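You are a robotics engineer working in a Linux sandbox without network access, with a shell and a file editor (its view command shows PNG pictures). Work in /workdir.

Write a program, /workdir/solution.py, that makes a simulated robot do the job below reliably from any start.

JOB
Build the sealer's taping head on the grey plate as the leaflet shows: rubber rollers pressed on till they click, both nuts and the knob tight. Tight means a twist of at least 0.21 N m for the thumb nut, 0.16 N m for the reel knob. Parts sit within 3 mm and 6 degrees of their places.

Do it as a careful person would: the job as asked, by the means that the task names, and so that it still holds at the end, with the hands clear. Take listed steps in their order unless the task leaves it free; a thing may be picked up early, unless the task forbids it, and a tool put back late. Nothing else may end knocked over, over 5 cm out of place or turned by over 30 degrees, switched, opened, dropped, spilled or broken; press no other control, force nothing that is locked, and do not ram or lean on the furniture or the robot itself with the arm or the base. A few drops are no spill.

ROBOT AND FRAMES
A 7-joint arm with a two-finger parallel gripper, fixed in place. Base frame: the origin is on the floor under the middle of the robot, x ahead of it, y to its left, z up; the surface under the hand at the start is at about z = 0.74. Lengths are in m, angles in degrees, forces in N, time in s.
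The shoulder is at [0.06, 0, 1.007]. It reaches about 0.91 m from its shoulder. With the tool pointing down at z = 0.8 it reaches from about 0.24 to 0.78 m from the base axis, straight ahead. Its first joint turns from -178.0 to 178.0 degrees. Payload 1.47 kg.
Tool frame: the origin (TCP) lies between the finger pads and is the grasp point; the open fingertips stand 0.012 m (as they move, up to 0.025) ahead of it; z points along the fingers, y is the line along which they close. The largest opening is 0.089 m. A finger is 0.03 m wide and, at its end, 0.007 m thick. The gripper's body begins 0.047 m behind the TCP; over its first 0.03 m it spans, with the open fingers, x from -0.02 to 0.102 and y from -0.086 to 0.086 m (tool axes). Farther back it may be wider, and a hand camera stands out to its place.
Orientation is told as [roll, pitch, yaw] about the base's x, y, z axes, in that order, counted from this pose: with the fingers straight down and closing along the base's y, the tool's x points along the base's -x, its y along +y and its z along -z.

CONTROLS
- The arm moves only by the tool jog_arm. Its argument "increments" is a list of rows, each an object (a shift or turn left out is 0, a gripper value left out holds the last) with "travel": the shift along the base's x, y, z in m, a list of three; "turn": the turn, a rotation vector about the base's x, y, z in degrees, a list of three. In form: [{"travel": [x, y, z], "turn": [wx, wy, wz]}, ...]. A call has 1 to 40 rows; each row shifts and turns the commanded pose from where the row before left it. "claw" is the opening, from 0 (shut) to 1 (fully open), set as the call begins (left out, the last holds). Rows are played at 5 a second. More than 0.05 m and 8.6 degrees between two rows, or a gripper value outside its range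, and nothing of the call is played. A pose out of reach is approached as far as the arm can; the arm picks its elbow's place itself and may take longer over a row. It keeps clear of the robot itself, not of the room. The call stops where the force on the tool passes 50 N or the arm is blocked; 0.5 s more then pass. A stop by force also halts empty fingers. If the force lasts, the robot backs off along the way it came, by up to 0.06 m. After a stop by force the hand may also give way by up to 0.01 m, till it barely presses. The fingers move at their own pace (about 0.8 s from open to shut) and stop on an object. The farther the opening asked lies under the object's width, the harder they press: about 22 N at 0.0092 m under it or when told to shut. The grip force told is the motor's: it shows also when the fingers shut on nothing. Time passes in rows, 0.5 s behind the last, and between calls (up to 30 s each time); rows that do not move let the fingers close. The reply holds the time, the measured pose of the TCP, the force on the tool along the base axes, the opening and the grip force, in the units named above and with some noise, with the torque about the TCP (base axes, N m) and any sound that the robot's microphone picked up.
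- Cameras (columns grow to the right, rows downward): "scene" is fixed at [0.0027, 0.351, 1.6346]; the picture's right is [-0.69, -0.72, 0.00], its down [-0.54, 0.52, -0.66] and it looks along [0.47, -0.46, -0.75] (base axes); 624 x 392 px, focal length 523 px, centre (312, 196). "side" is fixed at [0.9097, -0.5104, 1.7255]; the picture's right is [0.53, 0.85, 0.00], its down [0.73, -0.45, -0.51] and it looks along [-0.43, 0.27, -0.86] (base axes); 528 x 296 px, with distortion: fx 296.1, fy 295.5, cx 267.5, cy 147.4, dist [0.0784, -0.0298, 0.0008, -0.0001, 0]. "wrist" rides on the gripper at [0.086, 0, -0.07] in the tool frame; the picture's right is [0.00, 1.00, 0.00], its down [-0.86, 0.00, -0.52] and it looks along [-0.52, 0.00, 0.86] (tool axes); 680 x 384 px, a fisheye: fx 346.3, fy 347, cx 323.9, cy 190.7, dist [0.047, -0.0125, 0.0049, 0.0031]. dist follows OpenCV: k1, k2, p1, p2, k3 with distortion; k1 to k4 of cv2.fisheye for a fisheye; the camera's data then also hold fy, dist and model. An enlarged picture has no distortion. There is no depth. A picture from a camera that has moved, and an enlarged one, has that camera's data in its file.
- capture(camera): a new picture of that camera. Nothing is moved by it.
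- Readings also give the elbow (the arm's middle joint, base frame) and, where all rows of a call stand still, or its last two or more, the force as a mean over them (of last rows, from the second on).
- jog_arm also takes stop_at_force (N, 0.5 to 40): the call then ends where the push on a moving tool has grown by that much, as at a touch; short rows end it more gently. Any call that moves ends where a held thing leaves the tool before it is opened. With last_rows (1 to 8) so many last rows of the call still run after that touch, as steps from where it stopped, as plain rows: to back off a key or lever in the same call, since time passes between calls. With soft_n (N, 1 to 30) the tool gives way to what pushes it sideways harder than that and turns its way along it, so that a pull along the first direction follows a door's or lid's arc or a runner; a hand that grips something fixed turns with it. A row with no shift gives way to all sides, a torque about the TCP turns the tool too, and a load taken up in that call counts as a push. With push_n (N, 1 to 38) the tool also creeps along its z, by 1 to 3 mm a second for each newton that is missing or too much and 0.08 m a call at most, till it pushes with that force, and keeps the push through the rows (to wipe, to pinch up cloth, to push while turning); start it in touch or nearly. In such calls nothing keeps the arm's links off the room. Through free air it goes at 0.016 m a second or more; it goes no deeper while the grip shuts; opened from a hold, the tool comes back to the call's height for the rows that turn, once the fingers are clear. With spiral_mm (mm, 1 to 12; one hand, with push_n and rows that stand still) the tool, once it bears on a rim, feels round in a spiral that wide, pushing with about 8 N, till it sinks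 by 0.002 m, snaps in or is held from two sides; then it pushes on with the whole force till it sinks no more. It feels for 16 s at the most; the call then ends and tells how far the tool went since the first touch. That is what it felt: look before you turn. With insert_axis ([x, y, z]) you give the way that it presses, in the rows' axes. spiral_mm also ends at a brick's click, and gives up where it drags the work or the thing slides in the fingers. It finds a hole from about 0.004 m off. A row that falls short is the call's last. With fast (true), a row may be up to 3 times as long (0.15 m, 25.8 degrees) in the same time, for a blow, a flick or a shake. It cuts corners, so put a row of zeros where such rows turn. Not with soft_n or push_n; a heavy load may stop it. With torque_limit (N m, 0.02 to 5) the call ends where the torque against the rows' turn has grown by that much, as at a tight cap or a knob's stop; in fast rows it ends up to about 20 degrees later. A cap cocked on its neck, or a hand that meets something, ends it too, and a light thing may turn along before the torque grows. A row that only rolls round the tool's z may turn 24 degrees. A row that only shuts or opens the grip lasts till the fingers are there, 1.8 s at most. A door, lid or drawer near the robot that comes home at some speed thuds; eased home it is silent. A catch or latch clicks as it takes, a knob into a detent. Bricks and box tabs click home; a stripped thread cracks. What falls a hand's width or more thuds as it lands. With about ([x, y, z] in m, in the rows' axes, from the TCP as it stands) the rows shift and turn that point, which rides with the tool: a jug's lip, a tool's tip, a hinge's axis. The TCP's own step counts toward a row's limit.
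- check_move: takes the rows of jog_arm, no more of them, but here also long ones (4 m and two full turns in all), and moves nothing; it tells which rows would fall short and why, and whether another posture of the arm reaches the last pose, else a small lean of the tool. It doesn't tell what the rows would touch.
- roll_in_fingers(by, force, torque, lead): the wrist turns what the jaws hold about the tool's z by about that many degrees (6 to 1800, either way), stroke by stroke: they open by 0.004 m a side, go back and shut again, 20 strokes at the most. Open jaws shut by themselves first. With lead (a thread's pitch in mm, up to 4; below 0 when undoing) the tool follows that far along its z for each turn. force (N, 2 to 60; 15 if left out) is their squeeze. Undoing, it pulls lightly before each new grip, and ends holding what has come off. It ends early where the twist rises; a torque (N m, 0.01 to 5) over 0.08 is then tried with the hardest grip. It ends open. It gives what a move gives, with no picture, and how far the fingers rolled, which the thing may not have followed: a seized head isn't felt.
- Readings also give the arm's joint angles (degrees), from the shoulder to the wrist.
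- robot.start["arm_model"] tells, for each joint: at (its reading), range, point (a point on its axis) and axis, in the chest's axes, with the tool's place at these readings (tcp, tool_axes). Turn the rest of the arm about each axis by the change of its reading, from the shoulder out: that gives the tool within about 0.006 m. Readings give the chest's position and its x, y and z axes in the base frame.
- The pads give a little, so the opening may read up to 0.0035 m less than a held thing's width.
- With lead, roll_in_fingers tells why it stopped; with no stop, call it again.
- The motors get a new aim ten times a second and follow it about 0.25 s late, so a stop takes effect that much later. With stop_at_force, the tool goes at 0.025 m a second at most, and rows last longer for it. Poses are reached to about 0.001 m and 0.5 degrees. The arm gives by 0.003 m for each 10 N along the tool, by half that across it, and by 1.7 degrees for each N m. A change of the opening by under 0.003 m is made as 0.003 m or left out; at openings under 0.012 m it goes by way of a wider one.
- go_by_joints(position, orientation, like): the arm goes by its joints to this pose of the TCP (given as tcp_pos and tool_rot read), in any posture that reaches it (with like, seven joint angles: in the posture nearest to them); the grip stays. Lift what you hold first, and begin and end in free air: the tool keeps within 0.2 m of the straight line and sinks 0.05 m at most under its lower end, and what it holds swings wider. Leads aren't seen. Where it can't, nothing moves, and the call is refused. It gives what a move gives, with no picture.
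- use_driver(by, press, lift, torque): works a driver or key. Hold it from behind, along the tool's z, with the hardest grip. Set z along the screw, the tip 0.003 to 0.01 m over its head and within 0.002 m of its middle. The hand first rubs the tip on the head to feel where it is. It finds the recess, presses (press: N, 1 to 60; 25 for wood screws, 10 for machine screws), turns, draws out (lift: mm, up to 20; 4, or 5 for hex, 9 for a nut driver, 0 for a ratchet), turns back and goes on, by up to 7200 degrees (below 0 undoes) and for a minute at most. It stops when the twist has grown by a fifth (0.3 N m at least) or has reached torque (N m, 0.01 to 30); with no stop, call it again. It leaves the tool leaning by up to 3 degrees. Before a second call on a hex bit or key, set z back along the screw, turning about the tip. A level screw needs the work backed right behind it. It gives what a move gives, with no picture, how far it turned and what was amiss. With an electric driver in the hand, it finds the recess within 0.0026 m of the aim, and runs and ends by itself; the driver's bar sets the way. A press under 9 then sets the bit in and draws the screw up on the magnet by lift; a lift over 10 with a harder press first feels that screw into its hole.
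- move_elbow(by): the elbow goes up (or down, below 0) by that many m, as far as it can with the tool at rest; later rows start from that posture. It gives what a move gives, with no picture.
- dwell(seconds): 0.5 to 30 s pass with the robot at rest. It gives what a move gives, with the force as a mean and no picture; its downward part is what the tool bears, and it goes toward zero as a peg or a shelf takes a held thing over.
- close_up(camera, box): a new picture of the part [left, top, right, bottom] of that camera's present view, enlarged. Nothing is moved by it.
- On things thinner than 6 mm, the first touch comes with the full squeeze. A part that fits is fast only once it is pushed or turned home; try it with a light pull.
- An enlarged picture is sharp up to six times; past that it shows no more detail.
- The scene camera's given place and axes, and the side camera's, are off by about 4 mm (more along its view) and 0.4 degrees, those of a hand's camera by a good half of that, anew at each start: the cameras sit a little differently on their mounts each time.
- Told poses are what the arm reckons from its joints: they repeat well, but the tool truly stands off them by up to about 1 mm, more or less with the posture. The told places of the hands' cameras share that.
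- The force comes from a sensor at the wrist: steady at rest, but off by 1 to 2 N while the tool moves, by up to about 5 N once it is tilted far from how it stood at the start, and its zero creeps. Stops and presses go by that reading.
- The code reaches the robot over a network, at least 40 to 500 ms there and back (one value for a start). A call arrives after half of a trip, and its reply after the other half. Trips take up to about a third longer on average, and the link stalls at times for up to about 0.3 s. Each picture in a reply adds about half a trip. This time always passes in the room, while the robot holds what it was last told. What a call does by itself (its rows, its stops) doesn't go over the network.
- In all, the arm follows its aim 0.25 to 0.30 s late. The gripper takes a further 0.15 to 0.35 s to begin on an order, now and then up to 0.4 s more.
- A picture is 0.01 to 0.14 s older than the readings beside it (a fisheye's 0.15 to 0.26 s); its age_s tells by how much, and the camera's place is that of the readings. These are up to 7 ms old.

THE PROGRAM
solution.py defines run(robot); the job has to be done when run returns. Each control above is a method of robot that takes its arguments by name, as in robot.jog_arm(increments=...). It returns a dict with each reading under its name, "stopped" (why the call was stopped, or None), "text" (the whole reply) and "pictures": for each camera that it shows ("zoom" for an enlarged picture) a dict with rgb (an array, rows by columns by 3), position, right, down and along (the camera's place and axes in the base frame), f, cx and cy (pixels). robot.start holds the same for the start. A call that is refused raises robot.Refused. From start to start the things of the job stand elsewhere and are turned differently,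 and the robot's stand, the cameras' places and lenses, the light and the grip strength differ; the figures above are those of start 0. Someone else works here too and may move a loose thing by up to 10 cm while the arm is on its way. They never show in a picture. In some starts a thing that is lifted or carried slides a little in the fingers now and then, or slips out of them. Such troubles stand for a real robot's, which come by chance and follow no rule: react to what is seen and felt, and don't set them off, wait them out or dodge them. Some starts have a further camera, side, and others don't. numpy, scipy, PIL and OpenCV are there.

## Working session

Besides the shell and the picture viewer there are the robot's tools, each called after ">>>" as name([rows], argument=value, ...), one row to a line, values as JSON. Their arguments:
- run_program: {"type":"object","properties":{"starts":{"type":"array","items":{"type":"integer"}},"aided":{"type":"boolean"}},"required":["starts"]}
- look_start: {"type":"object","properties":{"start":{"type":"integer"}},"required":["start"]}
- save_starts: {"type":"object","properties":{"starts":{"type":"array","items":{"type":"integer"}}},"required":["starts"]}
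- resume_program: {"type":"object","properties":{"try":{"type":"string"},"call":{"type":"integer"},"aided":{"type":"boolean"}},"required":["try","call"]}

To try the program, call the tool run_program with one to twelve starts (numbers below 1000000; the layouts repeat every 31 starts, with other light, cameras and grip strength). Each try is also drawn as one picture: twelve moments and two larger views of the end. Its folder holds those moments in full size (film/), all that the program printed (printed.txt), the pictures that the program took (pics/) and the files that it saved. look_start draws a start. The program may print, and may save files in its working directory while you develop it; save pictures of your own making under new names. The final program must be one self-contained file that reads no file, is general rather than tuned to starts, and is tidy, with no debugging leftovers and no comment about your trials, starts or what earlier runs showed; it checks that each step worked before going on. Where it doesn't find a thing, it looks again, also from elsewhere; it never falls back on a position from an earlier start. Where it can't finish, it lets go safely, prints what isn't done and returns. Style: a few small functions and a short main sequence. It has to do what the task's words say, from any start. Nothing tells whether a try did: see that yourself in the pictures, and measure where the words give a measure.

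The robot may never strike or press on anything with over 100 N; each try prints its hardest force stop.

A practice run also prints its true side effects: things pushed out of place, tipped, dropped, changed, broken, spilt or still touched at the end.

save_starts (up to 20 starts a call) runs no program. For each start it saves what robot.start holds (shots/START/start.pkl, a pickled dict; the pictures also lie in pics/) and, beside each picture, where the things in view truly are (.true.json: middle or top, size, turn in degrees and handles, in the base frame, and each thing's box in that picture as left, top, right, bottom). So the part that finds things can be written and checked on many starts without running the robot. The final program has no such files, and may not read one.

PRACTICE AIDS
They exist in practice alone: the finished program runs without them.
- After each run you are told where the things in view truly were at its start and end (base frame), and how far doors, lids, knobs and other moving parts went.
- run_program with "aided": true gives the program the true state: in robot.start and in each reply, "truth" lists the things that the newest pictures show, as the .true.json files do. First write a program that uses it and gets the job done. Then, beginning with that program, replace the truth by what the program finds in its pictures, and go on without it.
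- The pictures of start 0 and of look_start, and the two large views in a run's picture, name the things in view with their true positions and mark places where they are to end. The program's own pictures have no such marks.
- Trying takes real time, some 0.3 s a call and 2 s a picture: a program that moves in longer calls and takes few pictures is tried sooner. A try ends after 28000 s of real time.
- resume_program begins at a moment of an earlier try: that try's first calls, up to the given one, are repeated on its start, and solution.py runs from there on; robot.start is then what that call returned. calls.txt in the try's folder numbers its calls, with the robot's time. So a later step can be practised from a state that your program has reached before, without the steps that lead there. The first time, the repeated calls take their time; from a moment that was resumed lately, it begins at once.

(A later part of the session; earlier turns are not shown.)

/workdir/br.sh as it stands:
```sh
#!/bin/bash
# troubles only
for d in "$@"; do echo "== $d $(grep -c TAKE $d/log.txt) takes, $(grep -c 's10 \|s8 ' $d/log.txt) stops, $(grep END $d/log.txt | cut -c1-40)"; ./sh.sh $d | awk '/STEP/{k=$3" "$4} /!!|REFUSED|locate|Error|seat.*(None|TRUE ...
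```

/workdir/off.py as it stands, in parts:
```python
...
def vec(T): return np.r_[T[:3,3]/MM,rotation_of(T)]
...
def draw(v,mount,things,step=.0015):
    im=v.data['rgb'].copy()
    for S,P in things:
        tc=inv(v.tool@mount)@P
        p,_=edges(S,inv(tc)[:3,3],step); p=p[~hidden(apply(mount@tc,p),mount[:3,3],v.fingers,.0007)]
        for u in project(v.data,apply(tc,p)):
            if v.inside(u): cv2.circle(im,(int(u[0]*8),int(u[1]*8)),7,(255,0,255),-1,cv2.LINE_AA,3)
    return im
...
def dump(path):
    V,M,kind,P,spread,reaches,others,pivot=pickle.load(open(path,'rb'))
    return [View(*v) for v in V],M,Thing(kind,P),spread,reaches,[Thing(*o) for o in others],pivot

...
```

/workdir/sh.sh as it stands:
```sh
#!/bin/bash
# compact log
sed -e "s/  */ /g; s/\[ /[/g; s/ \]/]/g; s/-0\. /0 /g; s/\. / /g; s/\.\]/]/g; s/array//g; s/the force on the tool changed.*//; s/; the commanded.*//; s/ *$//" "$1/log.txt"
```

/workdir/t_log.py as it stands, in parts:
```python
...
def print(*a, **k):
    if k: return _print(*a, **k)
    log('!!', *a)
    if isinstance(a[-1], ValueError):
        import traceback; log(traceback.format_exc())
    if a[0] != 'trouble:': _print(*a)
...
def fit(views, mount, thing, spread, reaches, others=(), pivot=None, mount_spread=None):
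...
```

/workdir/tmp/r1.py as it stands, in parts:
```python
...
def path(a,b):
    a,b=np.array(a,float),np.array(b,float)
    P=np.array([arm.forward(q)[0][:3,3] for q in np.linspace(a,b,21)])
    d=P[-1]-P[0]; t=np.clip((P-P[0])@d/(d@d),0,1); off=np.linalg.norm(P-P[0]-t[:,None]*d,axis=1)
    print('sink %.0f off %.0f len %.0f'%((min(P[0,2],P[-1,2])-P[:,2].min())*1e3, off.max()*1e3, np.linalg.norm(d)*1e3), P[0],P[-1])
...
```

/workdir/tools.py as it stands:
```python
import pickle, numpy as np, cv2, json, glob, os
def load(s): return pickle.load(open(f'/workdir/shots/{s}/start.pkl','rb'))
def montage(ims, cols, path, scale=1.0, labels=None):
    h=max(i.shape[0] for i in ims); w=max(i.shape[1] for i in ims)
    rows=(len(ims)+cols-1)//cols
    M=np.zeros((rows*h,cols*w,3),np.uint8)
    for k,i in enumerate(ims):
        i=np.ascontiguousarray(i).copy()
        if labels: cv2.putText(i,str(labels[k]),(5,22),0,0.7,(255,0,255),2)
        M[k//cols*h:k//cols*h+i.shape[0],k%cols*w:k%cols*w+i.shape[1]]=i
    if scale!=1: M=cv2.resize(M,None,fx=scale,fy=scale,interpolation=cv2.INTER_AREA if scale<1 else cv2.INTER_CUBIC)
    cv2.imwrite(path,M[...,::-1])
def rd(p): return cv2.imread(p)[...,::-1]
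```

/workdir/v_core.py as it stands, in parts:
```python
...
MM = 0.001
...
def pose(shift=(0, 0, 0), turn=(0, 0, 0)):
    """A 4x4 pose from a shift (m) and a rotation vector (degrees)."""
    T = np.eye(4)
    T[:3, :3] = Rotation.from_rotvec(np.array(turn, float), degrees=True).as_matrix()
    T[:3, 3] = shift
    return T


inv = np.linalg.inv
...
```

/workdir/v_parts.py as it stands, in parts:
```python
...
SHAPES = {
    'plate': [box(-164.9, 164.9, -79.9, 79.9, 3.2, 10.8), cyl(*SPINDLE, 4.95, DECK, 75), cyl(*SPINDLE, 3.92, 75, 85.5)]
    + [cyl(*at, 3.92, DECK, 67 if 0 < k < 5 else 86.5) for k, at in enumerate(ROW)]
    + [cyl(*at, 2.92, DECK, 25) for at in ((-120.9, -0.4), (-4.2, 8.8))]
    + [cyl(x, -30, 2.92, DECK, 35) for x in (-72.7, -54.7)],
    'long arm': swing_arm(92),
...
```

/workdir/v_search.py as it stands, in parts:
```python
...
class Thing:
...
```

```bash
cd /workdir && cat > tmp/c3.py <<'E'
import sys; sys.path.insert(0,'/workdir')
from off import *
import time
for f in ['runs/027_start170/f0046_calibrate_plate.pkl','runs/027_start170/f0094_calibrate_plate.pkl','runs/027_start156/f0046_calibrate_plate.pkl','runs/026_start141/f0058_calibrate_plate.pkl','runs/025_start133/f0046_calibrate_plate.pkl']:
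    V,M,th,spread,reaches,others,pivot=dump(f)
    t=time.time();R=[]
    for z,x,y in product((-6,0,6),(-6,0,6),(-9,-4.5,0,4.5,9)):
        g=Thing('plate',th.pose@pose((x*MM,y*MM,0)))
        P,M2,sh=fit(V,M@pose((0,0,z*MM)),g,spread,(6,4,2.5,1.5,1,.7),mount_spread=(3,3,4,.3,.3,.3)); R.append((sh,P,M2))
    sh,P,M2=max(R,key=lambda r:r[0]); s=''.join(str(int(r[0]*10)) for r in R)
    print(f[5:24],s[:15],s[15:30],s[30:],round(sh,2),vec(inv(th.pose)@P).round(1),vec(inv(M)@M2).round(1),round(time.time()-t,1),flush=True)
    P,M2,sh=fit(V,M2,Thing('plate',P),spread,(2,1.5,1,1,.7),mount_spread=(3,3,4,.3,.3,.3));print('   ',round(sh,2),vec(inv(th.pose)@P).round(1),vec(inv(M)@M2).round(1))
    if '170/f0046' in f: montage([draw(v,M2,[(SHAPES['plate'],P)],.006) for v in V],2,'tmp/a.png')
E
python3 tmp/c3.py
```

```text
027_start170/f0046_ 442114411124111 141111411111111 141111411111110 0.43 [-1.2 -4.1 -0.  -0.2  0.2 -0.1] [ 1.7  1.2 -8.4  0.1  0.1 -0. ] 23.3
    0.43 [-1.1 -4.  -0.1 -0.4  0.3  0. ] [ 1.9  1.  -8.4  0.   0.1 -0.1]
027_start170/f0094_ 441114411121110 141111411111111 141111111111110 0.4 [-2.  -3.8 -0.  -0.1  0.5 -0.2] [ 1.7  1.2 -8.3  0.   0.1  0. ] 24.2
    0.41 [-2.  -3.8  0.  -0.2  0.6 -0.2] [ 1.7  1.1 -8.3  0.   0.1  0. ]
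027_start156/f0046_ 031320132112366 012210236211366 012210132601266 0.62 [ 4.1  4.6  0.  -0.1 -0.3 -0.1] [ 3.4 -0.3 -1.  -0.6  0.1  0.1] 24.2
    0.62 [ 4.   4.6  0.  -0.1 -0.3 -0.1] [ 3.5 -0.3 -1.  -0.6  0.1  0.1]
026_start141/f0058_ 011221111402551 022211125215554 011211221111554 0.5 [ 3.   1.9  0.  -0.  -0.  -0.1] [ 2.2 -0.7  1.3 -0.4  0.2  0.1] 24.3
    0.5 [ 3.   1.9  0.  -0.  -0.  -0.1] [ 2.2 -0.7  1.3 -0.4  0.2  0.1]
025_start133/f0046_ 111111144411422 011121142011441 011211144012441 0.47 [ 3.6  0.5  0.  -0.1  0.1 -0.1] [ 0.5  0.3  2.1 -0.4  0.2  0.2] 24.2
    0.47 [ 3.6  0.4  0.  -0.1  0.2 -0.2] [ 0.6  0.2  2.1 -0.4  0.2  0.2]
```

```bash
cd /workdir && ./br.sh runs/027_start163 | cut -c1-170 | head -90
```

```text
== runs/027_start163 55 takes, 3 stops, 1081 END wall 3786
 33 locate plate True [(2.05, ([536 , 350.7, 749.6]), 0), (1.45, ([552.1, 320.9, 749.6]), 0)] TRUE [-1.8 3.4 -0.9] tilt 0/0 <>
 103 !! trouble: DROP short arm from 62 <short arm>
 116 locate short arm False [(1.49, ([-55.7, 604 , 748.2]), 75), (1.47, ([14.5, 676.5, 745]), 75)] <short arm>
 149 locate short arm True [(1.73, ([64.5, 472.3, 750.6]), 90), (1.52, ([-55.7, 607.7, 750.4]), 88)] TRUE [3 5 -2.3] tilt 98/90 <short arm>
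 149 TAKE short arm [64.5 472.3 750.6] tilt 30/90 >60/0 [102 36 0 102 -29 62 -37] <short arm>
 153 conf short arm [1.7 -0.7 -1.7] [-4.6 -7.4 0.4] 0.49 multi 0.50 TRUE [1.1 5.8 1] tilt 98/81 <short arm>
 155 !! trouble: stopped in row 4: <short arm>
 157 TAKE short arm [66.2 471.7 749] tilt 59/99 >40/0 [110 57 0 76 -40 94 148] <short arm>
 161 conf short arm [-0.4 -0.5 -0.8] [1.1 0.8 -0] 0.57 multi 0.65 TRUE [1.5 6.3 1.7] tilt 98/82 <short arm>
 163 !! trouble: stopped in row 4: <short arm>
 165 TAKE short arm [65.8 471.2 748.1] tilt 53/98 >45/0 [109 51 0 83 -38 87 148] <short arm>
 169 conf short arm [-0.1 -1.2 -1.3] [3.1 -1 0.8] 0.58 multi 0.58 TRUE [1.6 7.6 3.4] tilt 98/82 <short arm>
 171 !! trouble: stopped in row 4: <short arm>
 173 TAKE short arm [65.7 469.9 746.8] tilt 53/98 >45/0 [110 49 0 87 -40 84 152] <short arm>
 177 conf short arm [0.2 0.2 -0.9] [0.4 0 -0.1] 0.59 multi 0.60 TRUE [1.4 7.4 4.3] tilt 98/83 <short arm>
 179 !! trouble: stopped in row 4: <short arm>
 181 TAKE short arm [65.9 470.1 745.9] tilt 57/97 >45/0 [105 71 0 48 -28 111 120] <short arm>
 185 conf short arm [0.6 1.4 -0] [-0.1 0.2 0] 0.64 TRUE [0.8 6 4.3] tilt 98/83 <short arm>
 187 !! trouble: stopped in row 4: <short arm>
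 189 TAKE short arm [66.5 471.5 745.9] tilt 52/97 >45/0 [109 50 0 87 -40 84 152] <short arm>
 193 conf short arm [0 -0.8 1.2] [-4.7 1.8 -1.1] 0.59 multi 0.68 TRUE [1 6.7 2.4] tilt 98/83 <short arm>
 195 !! trouble: stopped in row 4: <short arm>
 197 TAKE short arm [66.4 470.7 747.2] tilt 52/97 >45/0 [108 52 0 82 -37 87 147] <short arm>
 201 conf short arm [-0.3 -1.2 -1.3] [3.3 -1.3 0.9] 0.57 multi 0.59 TRUE [1.2 8 4.2] tilt 98/83 <short arm>
 203 !! trouble: stopped in row 4: <short arm>
 205 TAKE short arm [66.1 469.5 745.8] tilt 53/97 >45/0 [109 50 0 86 -39 85 151] <short arm>
 209 conf short arm [0 0.3 -0.7] [0.3 -0.1 0] 0.60 TRUE [1.2 7.7 4.9] tilt 98/83 <short arm>
 211 !! trouble: stopped in row 4: <short arm>
 213 TAKE short arm [66.1 469.8 745.2] tilt 53/97 >45/0 [109 50 0 86 -39 84 151] <short arm>
 217 conf short arm [-0.1 0.1 -0.5] [-0.3 0.2 -0.1] 0.59 multi 0.60 TRUE [1.3 7.6 5.3] tilt 98/83 <short arm>
 219 !! trouble: stopped in row 4: <short arm>
 221 TAKE short arm [66 469.8 744.7] tilt 52/97 >45/0 [109 50 0 86 -39 85 150] <short arm>
 225 conf short arm [0.2 -0.3 -0.3] [-0.4 0.3 -0.1] 0.58 multi 0.67 TRUE [1.1 7.9 5.6] tilt 98/83 <short arm>
 227 !! trouble: stopped in row 4: <short arm>
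 229 TAKE short arm [66.2 469.5 744.3] tilt 52/97 >45/0 [109 50 0 85 -38 85 150] <short arm>
 233 conf short arm [0 0 -0.4] [-0.7 0.5 -0.2] 0.60 multi 0.60 TRUE [1.1 7.9 5.8] tilt 98/83 <short arm>
 235 !! trouble: stopped in row 4: <short arm>
 237 TAKE short arm [66.2 469.5 744] tilt 52/97 >45/0 [109 51 0 85 -38 85 149] <short arm>
 241 conf short arm [0 -0.2 -0.1] [-0.6 0.2 -0.1] 0.59 multi 0.60 TRUE [1.1 8.2 5.8] tilt 98/83 <short arm>
 243 !! trouble: stopped in row 4: <short arm>
 245 TAKE short arm [66.2 469.3 743.9] tilt 52/97 >45/0 [109 51 0 84 -38 85 148] <short arm>
 249 conf short arm [0.1 0.1 -0.1] [-0.1 -0.1 -0.1] 0.60 TRUE [1 8.1 5.9] tilt 98/83 <short arm>
 251 !! trouble: stopped in row 4: <short arm>
 251 !! GAVE UP <short arm>
 310 !! trouble: DROP spacer from 84 <spacer clock>
 323 locate spacer True [(1.76, ([-61.3, 597.3, 748]), 89), (1.61, ([461.7, 604.2, 749.1]), 90)] TRUE [176.3 -199.3 21] tilt 0/89 <spacer clock>
 343 TAKE spacer [-61.3 597.3 748] tilt 29/89 >60/0 [92 63 0 53 21 85 42] <spacer clock>
 358 locate spacer False [(1.32, ([-63.6, 600.3, 747.8]), 87), (1.31, ([-65.2, 572.7, 747.9]), 88)] <spacer clock>
 358 conf spacer [0 0 0] [0 0 0] 0.19 multi 0.35 TRUE [525.3 9.7 0] tilt 90/89 <spacer clock>
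 358 !! trouble: the spacer is not where it was <spacer clock>
 389 locate spacer True [(1.8, ([-63.4, 600.1, 748]), 88), (1.52, ([460.6, 605.3, 749.8]), 87)] TRUE [527.4 6.9 0] tilt 90/88 <spacer clock>
 389 TAKE spacer [-63.4 600.1 748] tilt 28/92 >60/0 [109 35 0 106 -47 35 -78] <spacer clock>
 403 locate spacer False [(1.45, ([64.9, 503.5, 757.9]), 89), (1.36, ([-62.7, 597.4, 747.8]), 85)] <spacer clock>
 403 conf spacer [0 0 0] [0 0 0] 0.30 multi 0.33 TRUE [527.4 6.9 0] tilt 90/88 <spacer clock>
 403 !! trouble: the spacer is not where it was <spacer clock>
 437 locate spacer True [(1.64, ([-62.6, 601.1, 748]), 88), (1.55, ([461 , 605.5, 748.9]), 88)] TRUE [3 1.5 -0.9] tilt 90/88 <spacer clock>
 437 TAKE spacer [461 605.5 748.9] tilt 2/88 >0/90 [55 64 0 51 2 63 -44] <spacer clock>
 455 TAKE spacer [635 20 748] tilt 45/90 >45/0 [4 33 0 140 4 -39 -1] <spacer clock>
 532 !! trouble: DROP nut from 89 <nut clock>
 546 locate nut True [(1.67, ([720.3, 309.3, 748.6]), 0), (1.48, ([722.4, 309.4, 746.1]), 0)] TRUE [2.7 1.7 -0.3] tilt 180/0 <nut clock>
 574 conf nut [-0.1 0.7 -2.5] [180 0 0] 0.28 multi 0.43 flip 0.41 <nut clock>
 574 !! trouble: the nut lies the other way up <nut clock>
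 576 TAKE nut [720.3 310 746.1] tilt 60/180 >30/90 awk28 [10 66 0 63 71 65 -122] <nut clock>
 596 TAKE nut [199.4 486 753.8] tilt 30/90 >60/0 [69 20 0 132 71 24 64] <nut clock>
 603 conf nut [-1.9 2.5 -1.1] [1.9 1.1 -0.2] 0.70 TRUE [2 -2.8 0.7] tilt 90/87 <nut clock>
 640 TAKE red roller [414.4 701.3 756.2] tilt 34/91 >60/0 [71 70 0 47 -38 52 -70] <red roller>
 685 TAKE black roller [207.1 751.1 755.7] tilt 15/88 >0/90 [80 63 0 57 2 45 78] <black roller>
 703 TAKE black roller [710 -10 756.9] tilt 0/90 >0/90 [-1 46 0 83 0 51 -1] <black roller>
 721 TAKE black roller [710 -10 756.9] tilt 0/90 >0/90 [-1 46 0 83 0 51 -1] <black roller>
 739 TAKE black roller [710 -10 756.9] tilt 0/90 >0/90 [-1 46 0 83 0 51 -1] <black roller>
 757 TAKE black roller [710 -10 756.9] tilt 0/90 >0/90 [-1 46 0 83 0 51 -1] <black roller>
 775 TAKE black roller [710 -10 756.9] tilt 0/90 >0/90 [-1 46 0 83 0 51 -1] <black roller>
 793 TAKE black roller [710 -10 756.9] tilt 0/90 >0/90 [-1 46 0 83 0 51 -1] <black roller>
 811 TAKE black roller [710 -10 756.9] tilt 0/90 >0/90 [-1 46 0 83 0 51 -1] <black roller>
 829 TAKE black roller [710 -10 756.9] tilt 0/90 >0/90 [-1 46 0 83 0 51 -1] <black roller>
 847 TAKE black roller [710 -10 756.9] tilt 0/90 >0/90 [-1 46 0 83 0 51 -1] <black roller>
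 865 TAKE black roller [710 -10 756.9] tilt 0/90 >0/90 [-1 46 0 83 0 51 -1] <black roller>
 883 TAKE black roller [710 -10 756.9] tilt 0/90 >0/90 [-1 46 0 83 0 51 -1] <black roller>
 901 TAKE black roller [710 -10 756.9] tilt 0/90 >0/90 [-1 46 0 83 0 51 -1] <black roller>
 919 TAKE black roller [710 -10 756.9] tilt 0/90 >0/90 [-1 46 0 83 0 51 -1] <black roller>
 937 !! GAVE UP <black roller>
 954 !! trouble: DROP brush from 85 <brush clock>
 970 locate brush True [(1.73, ([292.4, 433 , 764.2]), 0), (1.29, ([291.6, 436.9, 759.2]), 83)] TRUE [-5.4 2.1 0] tilt 14/0 <brush clock>
 974 conf brush [-5.4 2.3 0.1] [2.2 13.5 -1.4] 0.40 multi 0.90 <brush clock>
 974 !! trouble: the brush has shifted <brush clock>
 976 TAKE brush [287 435.3 764.3] tilt 14/14 >0/0 [58 22 0 118 18 46 55] <brush clock>
1060 conf knob [0 1.3 -0] [0 0 0] 0.55 multi 0.55 flip 0.29 <knob clock>
1063 conf knob [0.2 0.2 -0] [0 0 0] 0.54 multi 0.59 flip 0.25 <knob clock>
1081 !! the taping head is built <knob clock>
```

```bash
cd /workdir && ls runs/027_start163/f01[5-9]*.jpg runs/027_start163/f02[0-5]*.jpg | head -30; ./sh.sh runs/027_start163 | sed -n '/^ 149 TAKE/,/^ 173/p' | cut -c1-200; python3 -c "
from tools import *
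fs=sorted(glob.glob('runs/027_start163/f01[5-9]*.jpg'))
montage([rd(f) for f in [fs[0],fs[1],fs[4]]],3,'tmp/a.png',scale=.6)"
```

```text
runs/027_start163/f0153_confirm_short.jpg
runs/027_start163/f0161_confirm_short.jpg
runs/027_start163/f0169_confirm_short.jpg
runs/027_start163/f0177_confirm_short.jpg
runs/027_start163/f0185_confirm_short.jpg
runs/027_start163/f0193_confirm_short.jpg
runs/027_start163/f0201_confirm_short.jpg
runs/027_start163/f0209_confirm_short.jpg
runs/027_start163/f0217_confirm_short.jpg
runs/027_start163/f0225_confirm_short.jpg
runs/027_start163/f0233_confirm_short.jpg
runs/027_start163/f0241_confirm_short.jpg
runs/027_start163/f0249_confirm_short.jpg
runs/027_start163/f0257_confirm_knurled.jpg
 149 TAKE short arm [64.5 472.3 750.6] tilt 30/90 >60/0 [102 36 0 102 -29 62 -37]
 153 conf short arm [1.7 -0.7 -1.7] [-4.6 -7.4 0.4] 0.49 multi 0.50 TRUE [1.1 5.8 1] tilt 98/81
 155 jog_ s6 F [-0.4 -0.8 0.9] z 28.7 w 34.1 g 0 row 4:
 155 !! trouble: stopped in row 4:
 157 STEP short arm clock 292 wall 662 cpu 123
 157 TAKE short arm [66.2 471.7 749] tilt 59/99 >40/0 [110 57 0 76 -40 94 148]
 161 conf short arm [-0.4 -0.5 -0.8] [1.1 0.8 -0] 0.57 multi 0.65 TRUE [1.5 6.3 1.7] tilt 98/82
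 163 jog_ s6 F [0 -0.8 0.7] z 26.3 w 34.1 g 0 row 4:
 163 !! trouble: stopped in row 4:
 165 STEP short arm clock 313 wall 685 cpu 127
 165 TAKE short arm [65.8 471.2 748.1] tilt 53/98 >45/0 [109 51 0 83 -38 87 148]
 169 conf short arm [-0.1 -1.2 -1.3] [3.1 -1 0.8] 0.58 multi 0.58 TRUE [1.6 7.6 3.4] tilt 98/82
 171 jog_ s6 F [-0.3 -0.1 0.6] z 28.6 w 34.1 g 0 row 4:
 171 !! trouble: stopped in row 4:
 173 STEP short arm clock 330 wall 706 cpu 130
```

View /workdir/tmp/a.png

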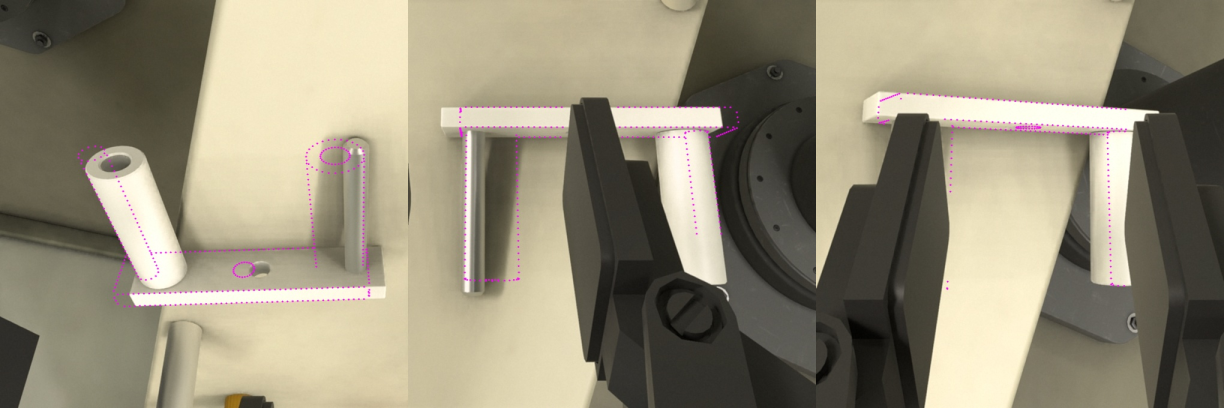

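```bash
cd /workdir && ./br.sh runs/027_start169 | cut -c1-150 | awk 'NR<=75'
```

```text
== runs/027_start169 40 takes, 5 stops, 2091 END wall 4476
 33 locate plate True [(2.09, ([556.7, 247.8, 749.6]), 0), (1.29, ([543.3, 260.3, 749.6]), 0)] TRUE [-3.1 -0.3 -0.9] tilt 0/0 <>
 104 !! trouble: DROP short arm from 60 <short arm>
 118 locate short arm True [(1.97, ([238.4, 567.8, 756.6]), 87), (1.47, ([11.8, 534.5, 750]), 89)] <short arm>
 118 TAKE short arm [238.4 567.8 756.6] tilt 51/93 >45/0 [82 28 0 124 -103 39 117] <short arm>
 211 !! trouble: the held thing left the tool <spacer clock>
 224 locate spacer False [(1.49, ([71.8, 377 , 748]), 90), (1.08, ([273.9, 514.7, 776.9]), 0)] <spacer clock>
 278 locate spacer True [(1.42, ([-28.2, 494 , 747.2]), 90), (1.26, ([434.2, 403.9, 746.2]), 78)] TRUE [461.2 -92 0.8] tilt 90/90 <spacer clock>
 278 TAKE spacer [-28.2 494 747.2] tilt 30/90 >60/0 [89 40 0 94 23 70 33] <spacer clock>
 292 locate spacer False [(1.24, ([395.2, 891.4, 747.3]), 89), (1.19, ([-28.5, 497.7, 747.7]), 87)] <spacer clock>
 292 conf spacer [0 0 0] [0 0 0] 0.19 multi 0.37 TRUE [461.2 -92 0.8] tilt 90/90 <spacer clock>
 292 !! trouble: the spacer is not where it was <spacer clock>
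 326 locate spacer True [(1.44, ([-28.1, 497 , 747.8]), 82), (1.24, ([-27.7, 468.5, 747.4]), 88)] TRUE [461.1 -95 0.2] tilt 90/82 <spacer clock>
 326 TAKE spacer [-28.1 497 747.8] tilt 27/98 >55/0 [107 21 0 130 -58 28 -66] <spacer clock>
 340 locate spacer False [(1.39, ([-29.6, 495.1, 747.2]), 90), (1.36, ([422.2, 408.2, 755.9]), 86)] <spacer clock>
 340 conf spacer [0 0 0] [0 0 0] 0.23 multi 0.31 TRUE [461.1 -95 0.2] tilt 90/82 <spacer clock>
 340 !! trouble: the spacer is not where it was <spacer clock>
 374 locate spacer True [(1.33, ([-26.5, 471 , 748]), 88), (1.2, ([-27.7, 498.7, 747.9]), 89)] TRUE [459.5 -69 0] tilt 90/88 <spacer clock>
 374 TAKE spacer [-26.5 471 748] tilt 32/92 >60/0 [108 43 0 89 -14 78 -20] <spacer clock>
 388 locate spacer False [(1.41, ([-29.4, 494.1, 746.5]), 88), (1.08, ([294.2, 571.6, 777]), 0)] <spacer clock>
 388 conf spacer [0 0 0] [0 0 -0] 0.31 multi 0.35 TRUE [459.5 -69 0] tilt 90/88 <spacer clock>
 388 !! trouble: the spacer is not where it was <spacer clock>
 422 locate spacer True [(1.29, ([-26.5, 472.4, 748]), 86), (1.1, ([-26.8, 499.2, 747.5]), 90)] TRUE [459.5 -70.4 0] tilt 90/86 <spacer clock>
 422 TAKE spacer [-26.5 472.4 748] tilt 41/94 >45/0 [92 16 0 140 103 28 -142] <spacer clock>
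 426 conf spacer [-6.1 -2.7 0.2] [9.6 10.2 -2.6] 0.29 multi 0.59 TRUE [465.5 -67.7 -0.1] tilt 90/80 <spacer clock>
 426 !! trouble: the spacer has shifted <spacer clock>
 428 TAKE spacer [-32.5 469.7 748.1] tilt 30/80 >50/0 [108 43 0 89 -13 76 -20] <spacer clock>
 442 locate spacer False [(1.4, ([-28.5, 495 , 747.9]), 87), (1.16, ([-28 , 469.7, 748]), 88)] <spacer clock>
 442 conf spacer [0 0 0] [0 0 -0] 0.29 multi 0.34 TRUE [465.5 -67.7 -0.1] tilt 90/80 <spacer clock>
 442 !! trouble: the spacer is not where it was <spacer clock>
 476 locate spacer True [(1.43, ([-28.4, 495.9, 747.9]), 85), (1.33, ([625.9, 379.8, 759.8]), 87)] TRUE [-149.9 -1.8 21.2] tilt 0/87 <spacer clock>
 488 locate spacer False [(1.21, ([330.6, 462.6, 776.9]), 0), (1.04, ([524.4, 507.1, 781]), 0)] <spacer clock>
 488 !! trouble: there is no room to take the spacer <spacer clock>
 522 locate spacer True [(1.4, ([-28.1, 493.9, 747.2]), 90), (1.21, ([434.8, 403.1, 747.8]), 79)] TRUE [-181.4 -308.7 12.1] tilt 0/0 <spacer clock>
 531 locate spacer False [(1.3, ([72.8, 378.1, 747.9]), 90), (0.93, ([760.7, 550 , 748]), 90)] <spacer clock>
 531 !! trouble: there is no room to take the spacer <spacer clock>
 565 locate spacer True [(1.44, ([-28.6, 497 , 747.9]), 82), (1.33, ([435.2, 400.9, 750.5]), 90)] <spacer clock>
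 565 TAKE spacer [435.2 400.9 750.5] tilt 47/90 >45/0 [50 32 0 146 7 -45 -21] <spacer clock>
 576 REFUSED go_by_joints it found no way there; nothing moved <spacer clock>
 576 REFUSED go_by_joints it found no way there; nothing moved <spacer clock>
 577 !! trouble: the held thing left the tool <spacer clock>
 593 locate spacer False [(1.47, ([407.8, 370.2, 747.9]), 89), (1.06, ([376 , 358.1, 755.7]), 88)] <spacer clock>
 626 locate spacer True [(1.51, ([410.6, 369.1, 754.4]), 86), (1.34, ([-26 , 470.8, 748]), 88)] TRUE [-2.6 0.9 -6.4] tilt 90/86 <spacer clock>
 626 TAKE spacer [410.6 369.1 754.4] tilt 49/94 >45/0 awk16 [46 31 0 153 -2 -53 -42] <spacer clock>
 630 conf spacer [-4.2 0.5 -0.3] [-0.4 0.1 -1.7] 0.90 TRUE [1.6 0.4 -6.2] tilt 90/86 <spacer clock>
 633 conf spacer [-0.4 1 -1.9] [-3.6 1.1 -3.1] 0.73 TRUE [2 -0.6 -4.2] tilt 90/82 <spacer clock>
 636 !! trouble: the fingers did not close on the spacer <spacer clock>
 638 TAKE spacer [406 370.6 752.2] tilt 45/98 >45/0 [52 28 0 154 11 -47 -44] <spacer clock>
 643 conf spacer [8.6 -1.9 -3.8] [-6.6 2.3 -0.1] 0.31 multi 0.88 TRUE [-0.6 -0.6 -0.4] tilt 90/75 <spacer clock>
 645 !! trouble: stopped in row 4: <spacer clock>
 647 TAKE spacer [414.6 368.6 748.4] tilt 15/105 >20/90 [47 19 0 131 -31 21 0] <spacer clock>
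 651 conf spacer [0.3 -0.3 -0.4] [3.5 -0.9 3.7] 0.70 TRUE [-0.9 -0.4 0.1] tilt 90/79 <spacer clock>
 654 conf spacer [-0.4 -0.2 0] [-2.8 0.7 -1.8] 0.70 TRUE [-0.5 -0.2 0] tilt 90/76 <spacer clock>
 658 !! trouble: stopped in row 3: the held thing left the tool <spacer clock>
 675 locate spacer False [(1.32, ([624.9, 379.4, 759.3]), 88), (1.22, ([417.9, 371.6, 749.3]), 88)] <spacer clock>
 708 locate spacer False [(1.35, ([-28 , 469.6, 747.9]), 85), (1.17, ([-25.3, 498.3, 747.7]), 90)] <spacer clock>
 741 locate spacer True [(1.44, ([-28.7, 497.1, 748]), 82), (1.28, ([-27.1, 469.7, 747.9]), 88)] <spacer clock>
 741 !! trouble: no spacer is to be seen <spacer clock>
 742 TAKE spacer [421.3 370.4 748.6] tilt 24/91 >20/90 [41 19 0 135 -65 8 41] <spacer clock>
 746 conf spacer [-0.8 -0.3 -0.7] [-1.8 0.9 6.8] 0.87 TRUE [-0.6 0.8 0.1] tilt 90/87 <spacer clock>
 749 conf spacer [0 0.3 -0.7] [0.4 -0.1 -0.2] 0.91 TRUE [-0.6 0.5 0.8] tilt 90/87 <spacer clock>
 752 !! trouble: the fingers did not close on the spacer <spacer clock>
 755 TAKE spacer [420.6 370.5 747.2] tilt 30/93 >0/90 [55 24 0 124 -51 40 29] <spacer clock>
 759 conf spacer [3.3 7.6 0.2] [-10.9 3.8 10.7] 0.54 multi 0.75 TRUE [0.1 3 0.6] tilt 90/76 <spacer clock>
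 759 !! trouble: the spacer has shifted <spacer clock>
 759 !! GAVE UP <spacer clock>
 772 !! trouble: stopped in row 5: the held thing left the tool <cover clock>
 788 locate cover True [(2.35, ([444.3, 89.6, 744.6]), 0), (2.01, ([459.5, 79.2, 744.7]), 0)] <cover clock>
 799 !! trouble: stopped in row 5: the held thing left the tool <cover clock>
 815 locate cover True [(2.14, ([443.7, 90.8, 744.6]), 0), (1.96, ([459.1, 80.2, 744.6]), 0)] <cover clock>
 869 !! trouble: DROP nut from 76 <nut clock>
 886 locate nut True [(1.91, ([612.7, 56.2, 746.1]), 0), (1.91, ([611 , 56.1, 748.6]), 0)] TRUE [2 0.9 -0.3] tilt 180/0 <nut clock>
 890 conf nut [1.9 0.6 -2.5] [180 0.1 0] 0.53 multi 0.60 flip 0.78 <nut clock>
 890 !! trouble: the nut lies the other way up <nut clock>
 892 TAKE nut [612.9 56.7 746.1] tilt 60/180 >30/90 awk28 [-13 47 0 132 -44 -60 0] <nut clock>
```

```bash
cd /workdir && ./br.sh runs/027_start166 runs/027_start171 runs/027_start172 runs/027_start174 | grep -v "locate nut False" | cut -c1-140 | awk 'NR<=120'
```

```text
== runs/027_start166 25 takes, 6 stops,  642 END wall 2498
 58 locate red roller True [(2.2, ([656.6, 124 , 756.1]), 86), (1.08, ([655.4, 136.9, 756.6]), 85)] TRUE [-2.6 2 0.9] tilt 90/86 <>
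 58 locate knob True [(1.92, ([433.9, -585.3, 752.2]), 0), (1.46, ([434.2, -585.4, 747.5]), 0)] TRUE [2.1 3.3 0.2] tilt 0/0 <>
 58 locate spacer True [(1.6, ([508.1, 61 , 749.4]), 80), (1.29, ([279.7, 472.1, 747.8]), 80)] TRUE [-3.1 0 4.6] tilt 77/80 <>
 139 TAKE guide roller [442.5 187 750] tilt 47/90 >45/0 [37 29 0 166 16 -62 26] <guide roller>
 146 conf guide roller [-0.9 -0.7 0.5] [-0.2 3.6 0.6] 0.82 TRUE [-0.5 0.6 -0.5] tilt 90/87 <guide roller>
 153 REFUSED go_by_joints it found no way there; nothing moved <guide roller>
 183 TAKE spacer [508.1 61 749.4] tilt 20/100 >10/90 [18 22 0 125 -28 44 131] <spacer clock>
 188 conf spacer [-2.3 0.5 1.8] [-0.3 0 0.9] 0.87 TRUE [-0.9 -0.6 2.8] tilt 77/79 <spacer clock>
 202 TAKE spacer [470 -490 748] tilt 30/90 >60/0 [-55 34 0 114 -59 3 -116] <spacer clock>
 213 REFUSED go_by_joints it found no way there; nothing moved <spacer clock>
 234 !! trouble: the held thing left the tool <spacer clock>
 247 locate spacer False [(1.61, ([609.3, -91.3, 759.5]), 85), (1.33, ([414.9, -71.8, 748.3]), 76)] <spacer clock>
 310 locate spacer True [(1.6, ([608.6, -91.4, 760.5]), 90), (1.43, ([279.9, 472 , 745.9]), 88)] <spacer clock>
 310 TAKE spacer [608.6 -91.4 760.5] tilt 15/90 >45/90 awk58 [-9 44 0 83 -1 68 -1] <spacer clock>
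 322 REFUSED go_by_joints it found no way there; nothing moved <spacer clock>
 323 REFUSED go_by_joints it found no way there; nothing moved <spacer clock>
 331 TAKE spacer [380 -370 748] tilt 30/90 >60/0 [-62 24 0 122 46 44 52] <spacer clock>
 337 conf spacer [3 -6 -0.1] [0.4 -0.7 -2.6] 0.25 multi 0.68 <spacer clock>
 447 TAKE red roller [656.6 124 756.1] tilt 54/94 >40/0 [28 40 0 106 -79 52 137] <red roller>
 493 TAKE black roller [671.4 303.7 757.1] tilt 30/90 >60/0 [28 41 0 100 -49 19 -106] <black roller>
 621 conf knob [0.6 1.8 -0] [0 0 0] 0.54 multi 0.54 flip 0.30 <knob clock>
 624 conf knob [0 -0.1 -0] [0 0 0] 0.54 multi 0.56 flip 0.27 <knob clock>
 642 !! the taping head is built <knob clock>
== runs/027_start171 40 takes, 5 stops,  895 END wall 2951
 46 locate peg board True [(1.41, ([346.7, 488.6, 744.3]), 0), (1.19, ([359.2, 476.1, 744.3]), 0)] <>
 63 !! trouble: DROP long arm from 64 <long arm>
 76 locate long arm True [(2.13, ([166.2, 490.1, 756]), 0), (1.77, ([157.3, 505.1, 756]), 0)] <long arm>
 113 !! trouble: DROP short arm from 72 <short arm>
 129 locate short arm True [(1.79, ([200.4, 427.3, 752.1]), 85), (1.59, ([278.1, 798.1, 748]), 85)] TRUE [-0.6 0.4 -1] tilt 92/85 <short arm
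 129 TAKE short arm [200.4 427.3 752.1] tilt 5/95 >2/88 [70 24 0 120 -3 40 -18] <short arm>
 141 !! trouble: the held thing left the tool <short arm>
 154 locate short arm True [(2.18, ([636.7, 168.4, 762.2]), 87), (1.48, ([442 , 209.6, 749.4]), 85)] <short arm>
 154 TAKE short arm [636.7 168.4 762.2] tilt 33/93 >60/0 awk18 [5 32 0 110 50 45 57] <short arm>
 318 locate nut True [(1.88, ([686.4, 394.9, 748.6]), 0), (1.58, ([687.3, 395 , 746.1]), 0)] <nut clock>
 318 conf nut [0 0 0] [0 0 -0] 0.00 multi 0.07 flip 0.01 TRUE [-40.3 89.5 -0.3] tilt 0/0 <nut clock>
 318 !! trouble: the nut is not where it was <nut clock>
 353 !! trouble: DROP nut from 95 <nut clock>
 372 locate nut True [(2.06, ([391.3, 210.2, 748.6]), 0), (1.79, ([390.7, 209.3, 746.1]), 0)] <nut clock>
 409 !! trouble: stopped in row 5: the held thing left the tool <nut clock>
 455 locate nut True [(1.62, ([564.6, 330.7, 765.8]), 84), (1.6, ([589 , 305.4, 765.6]), 84)] TRUE [-76.5 35.5 56.1] tilt 0/84 <nut clock>
 455 TAKE nut [564.6 330.7 765.8] tilt 9/96 >15/90 awk28 [34 47 0 78 -2 64 -8] <nut clock>
 472 conf nut [0 0 0] [0 0 0] 0.08 multi 0.20 TRUE [-76.5 35.5 56.1] tilt 0/84 <nut clock>
 472 !! trouble: the nut is not where it was <nut clock>
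 539 locate nut True [(1.62, ([565.1, 325.5, 765.7]), 90), (1.44, ([554.3, 340 , 765.8]), 90)] TRUE [-77.1 40.7 56.2] tilt 0/90 <nut clock>
 539 !! trouble: no nut is to be seen <nut clock>
 540 TAKE nut [565.1 325.5 765.7] tilt 15/90 >15/90 awk28 [34 52 0 68 -2 74 -6] <nut clock>
 544 conf nut [6.5 7.7 -1.7] [-20.5 25.3 2.1] 0.11 multi 0.55 TRUE [-83.4 33.1 58.6] tilt 0/58 <nut clock>
 544 !! trouble: the nut has shifted <nut clock>
 546 TAKE nut [571.7 333.2 764.1] tilt 12/58 >20/90 [33 50 0 72 -1 70 -9] <nut clock>
 550 conf nut [-0.5 0.1 -0.4] [-0.3 -0.2 -2.5] 0.64 TRUE [-82.9 33.1 59] tilt 0/58 <nut clock>
 552 !! trouble: stopped in row 1: <nut clock>
 554 TAKE nut [571.1 333.3 763.7] tilt 17/58 >20/90 [38 48 0 76 -14 68 -2] <nut clock>
 558 conf nut [0.7 -1.3 -0.4] [1 -0.5 2.5] 0.68 TRUE [-83.6 34.3 59.3] tilt 0/59 <nut clock>
 560 !! trouble: stopped in row 1: <nut clock>
 562 TAKE nut [571.9 331.9 763.3] tilt 11/59 >20/90 [33 49 0 75 0 68 -9] <nut clock>
 566 conf nut [0.3 -0.9 -0.2] [0.3 -0.3 0.1] 0.57 multi 0.61 TRUE [-84 35.2 59.6] tilt 0/59 <nut clock>
 568 !! trouble: stopped in row 1: <nut clock>
 570 TAKE nut [572.2 331.1 763.1] tilt 11/59 >20/90 [33 48 0 76 0 67 -10] <nut clock>
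 574 conf nut [-0.1 -0.3 -0.3] [0.1 -0.1 0.1] 0.48 multi 0.63 TRUE [-83.9 35.5 59.8] tilt 0/59 <nut clock>
 576 !! trouble: stopped in row 1: <nut clock>
 578 TAKE nut [572.1 330.8 762.8] tilt 11/59 >20/90 [33 48 0 76 0 67 -10] <nut clock>
 582 conf nut [-1.1 0.8 -0.2] [0 0 -0.1] 0.55 multi 0.60 TRUE [-82.8 34.7 60] tilt 0/59 <nut clock>
 584 !! trouble: stopped in row 1: <nut clock>
 586 TAKE nut [571 331.6 762.6] tilt 11/59 >20/90 [33 48 0 76 0 67 -10] <nut clock>
 590 conf nut [-1.4 1.3 -0.3] [-1.6 1.2 -2.4] 0.51 multi 0.62 TRUE [-81.5 33.4 60.4] tilt 0/57 <nut clock>
 592 !! trouble: stopped in row 1: <nut clock>
 594 TAKE nut [569.7 332.9 762.3] tilt 18/57 >20/90 [38 48 0 76 -14 68 -2] <nut clock>
 598 conf nut [1.1 -0.8 -0.3] [1.1 -0.6 2.4] 0.69 TRUE [-82.6 34.1 60.6] tilt 0/59 <nut clock>
 600 !! trouble: stopped in row 1: <nut clock>
 602 TAKE nut [570.8 332.1 762.1] tilt 12/59 >20/90 [33 49 0 75 0 68 -9] <nut clock>
 606 conf nut [-0.1 -0.1 -0.3] [0.1 -0.2 -0.1] 0.57 multi 0.63 TRUE [-82.5 34.2 60.9] tilt 0/59 <nut clock>
 608 !! trouble: stopped in row 1: <nut clock>
 610 TAKE nut [570.7 332.1 761.7] tilt 11/59 >20/90 [33 49 0 75 0 68 -9] <nut clock>
 614 conf nut [-1 0.5 -0.5] [-0.2 0.1 -0.6] 0.69 TRUE [-81.5 33.7 61.4] tilt 0/59 <nut clock>
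 616 !! trouble: stopped in row 1: <nut clock>
 618 TAKE nut [569.7 332.6 761.3] tilt 12/59 >20/90 [33 49 0 75 0 68 -9] <nut clock>
 622 conf nut [-1.4 1.1 -0.3] [-0.5 0.2 -1.7] 0.58 multi 0.60 TRUE [-80 32.6 61.7] tilt 0/58 <nut clock>
 624 !! trouble: stopped in row 1: <nut clock>
 624 !! GAVE UP <nut clock>
 626 TAKE red roller [212.7 542.8 757.5] tilt 29/89 >60/0 [79 61 0 55 -10 91 -19] <red roller>
 679 TAKE black roller [413.8 418.4 765.1] tilt 56/90 >40/0 [70 34 0 113 -73 60 105] <black roller>
 687 conf black roller [-0.2 0.5 0.1] [-0.1 1.3 -1.6] 0.88 TRUE [0.7 -1.3 -2.4] tilt 90/87 <black roller>
 824 conf knob [1.5 1.2 0] [0 0 -0] 0.56 multi 0.58 flip 0.35 <knob clock>
 827 conf knob [0.3 0.3 0] [0 0 -0] 0.51 multi 0.51 flip 0.28 <knob clock>
 842 conf knob [0.5 0.8 -0] [0 0 0] 0.60 multi 0.61 flip 0.40 <knob clock>
 845 conf knob [-0.2 0.3 -0] [0 0 0] 0.56 multi 0.65 flip 0.31 <knob clock>
 854 !! trouble: DROP knob from 94 <knob clock>
 870 locate knob True [(1.93, ([281.9, 343.4, 752.2]), 0), (1.62, ([572.9, 107.9, 771.5]), 85)] <knob clock>
 874 conf knob [0 -1.2 -0] [0 0 0] 0.57 multi 0.60 flip 0.37 <knob clock>
 877 conf knob [0 0 -0] [0 0 0] 0.56 multi 0.59 flip 0.30 <knob clock>
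 895 !! the taping head is built <knob clock>
== runs/027_start172 40 takes, 6 stops, 1069 END wall 3621
 45 locate plate True [(1.79, ([499.3, -197.2, 749.5]), 0), (1.3, ([500.5, -230.5, 749.6]), 0)] TRUE [-4 -2.5 -0.8] tilt 0/0 <>
 219 !! trouble: DROP nut from 92 <nut clock>
 232 locate nut True [(1.96, ([615 , -265.7, 748.6]), 0), (1.83, ([616.5, -267.2, 746.1]), 0)] TRUE [1 -2.3 -0.3] tilt 180/0 <nut clock>
 236 conf nut [0.5 -1.6 -2.5] [180 0.1 0] 0.42 multi 0.49 flip 0.72 <nut clock>
 236 !! trouble: the nut lies the other way up <nut clock>
 238 TAKE nut [615.5 -267.3 746.1] tilt 60/180 >30/90 awk28 [-45 75 0 45 49 98 -130] <nut clock>
 258 TAKE nut [395.6 246 753.8] tilt 33/90 >60/0 [28 8 0 148 82 27 76] <nut clock>
 265 conf nut [-0.7 -0.9 0.4] [0.9 -0.5 1.1] 0.77 TRUE [-0.2 0.5 -0.5] tilt 90/88 <nut clock>
 269 !! trouble: stopped in row 5: the held thing left the tool <nut clock>
 285 locate nut True [(2.11, ([427.3, 291 , 748.6]), 0), (1.68, ([426.5, 289.4, 746.1]), 0)] <nut clock>
 351 TAKE red roller [501.6 280.9 756.5] tilt 31/91 >60/0 [44 41 0 93 -27 68 -38] <red roller>
 387 !! trouble: DROP red roller from 65 <red roller>
 401 locate red roller True [(2.11, ([388.6, -594.8, 756.9]), 89), (1.19, ([398.7, -583.8, 755.5]), 77)] <red roller>
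 401 TAKE red roller [388.6 -594.8 756.9] tilt 29/89 >60/0 [-57 42 0 96 -46 27 -98] <red roller>
 448 TAKE black roller [338.2 -123.2 757.4] tilt 32/91 >60/0 [-38 13 0 138 23 58 -8] <black roller>
 530 !! trouble: DROP brush from 63 <brush clock>
 544 locate brush False [(1.56, ([457.3, -493.1, 755.4]), 88), (0.92, ([456.5, -474.1, 756.4]), 86)] <brush clock>
 586 locate brush True [(1.64, ([457.5, -491.7, 756.2]), 88), (1.27, ([456.9, -475.4, 760.9]), 87)] TRUE [-1.7 -0.4 1.9] tilt 86/88 <brush c
 586 TAKE brush [457.5 -491.7 756.2] tilt 52/92 >40/0 [-65 41 0 103 80 48 -138] <brush clock>
 590 conf brush [-2 -1.8 3.1] [-4.2 1.1 0.4] 0.66 TRUE [0.3 1.3 -1.3] tilt 86/90 <brush clock>
 593 conf brush [0.2 0.6 -0] [-5.6 -1.1 0.2] 0.55 multi 0.45 TRUE [0.1 0.6 -1.2] tilt 86/90 <brush clock>
 691 conf knob [-2.2 0.2 -0] [0 0 0] 0.58 multi 0.60 flip 0.31 <knob clock>
 694 conf knob [0 0.1 -0] [0 0 0] 0.58 multi 0.60 flip 0.29 <knob clock>
 703 !! trouble: DROP knob from 58 <knob clock>
 714 locate knob False [(1.52, ([339.1, -478.6, 760.1]), 90), (1.46, ([419.7, -299.2, 771.7]), 88)] <knob clock>
 756 locate knob True [(1.59, ([570.7, -308.3, 772.1]), 90), (1.38, ([340.2, -476.4, 758]), 90)] TRUE [-237.1 -170.8 -12.1] tilt 90/90 <knob
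 768 locate knob False [(1.03, ([673.4, -148 , 771.9]), 89), (0.9, ([676.9, -327.9, 772.1]), 88)] <knob clock>
```

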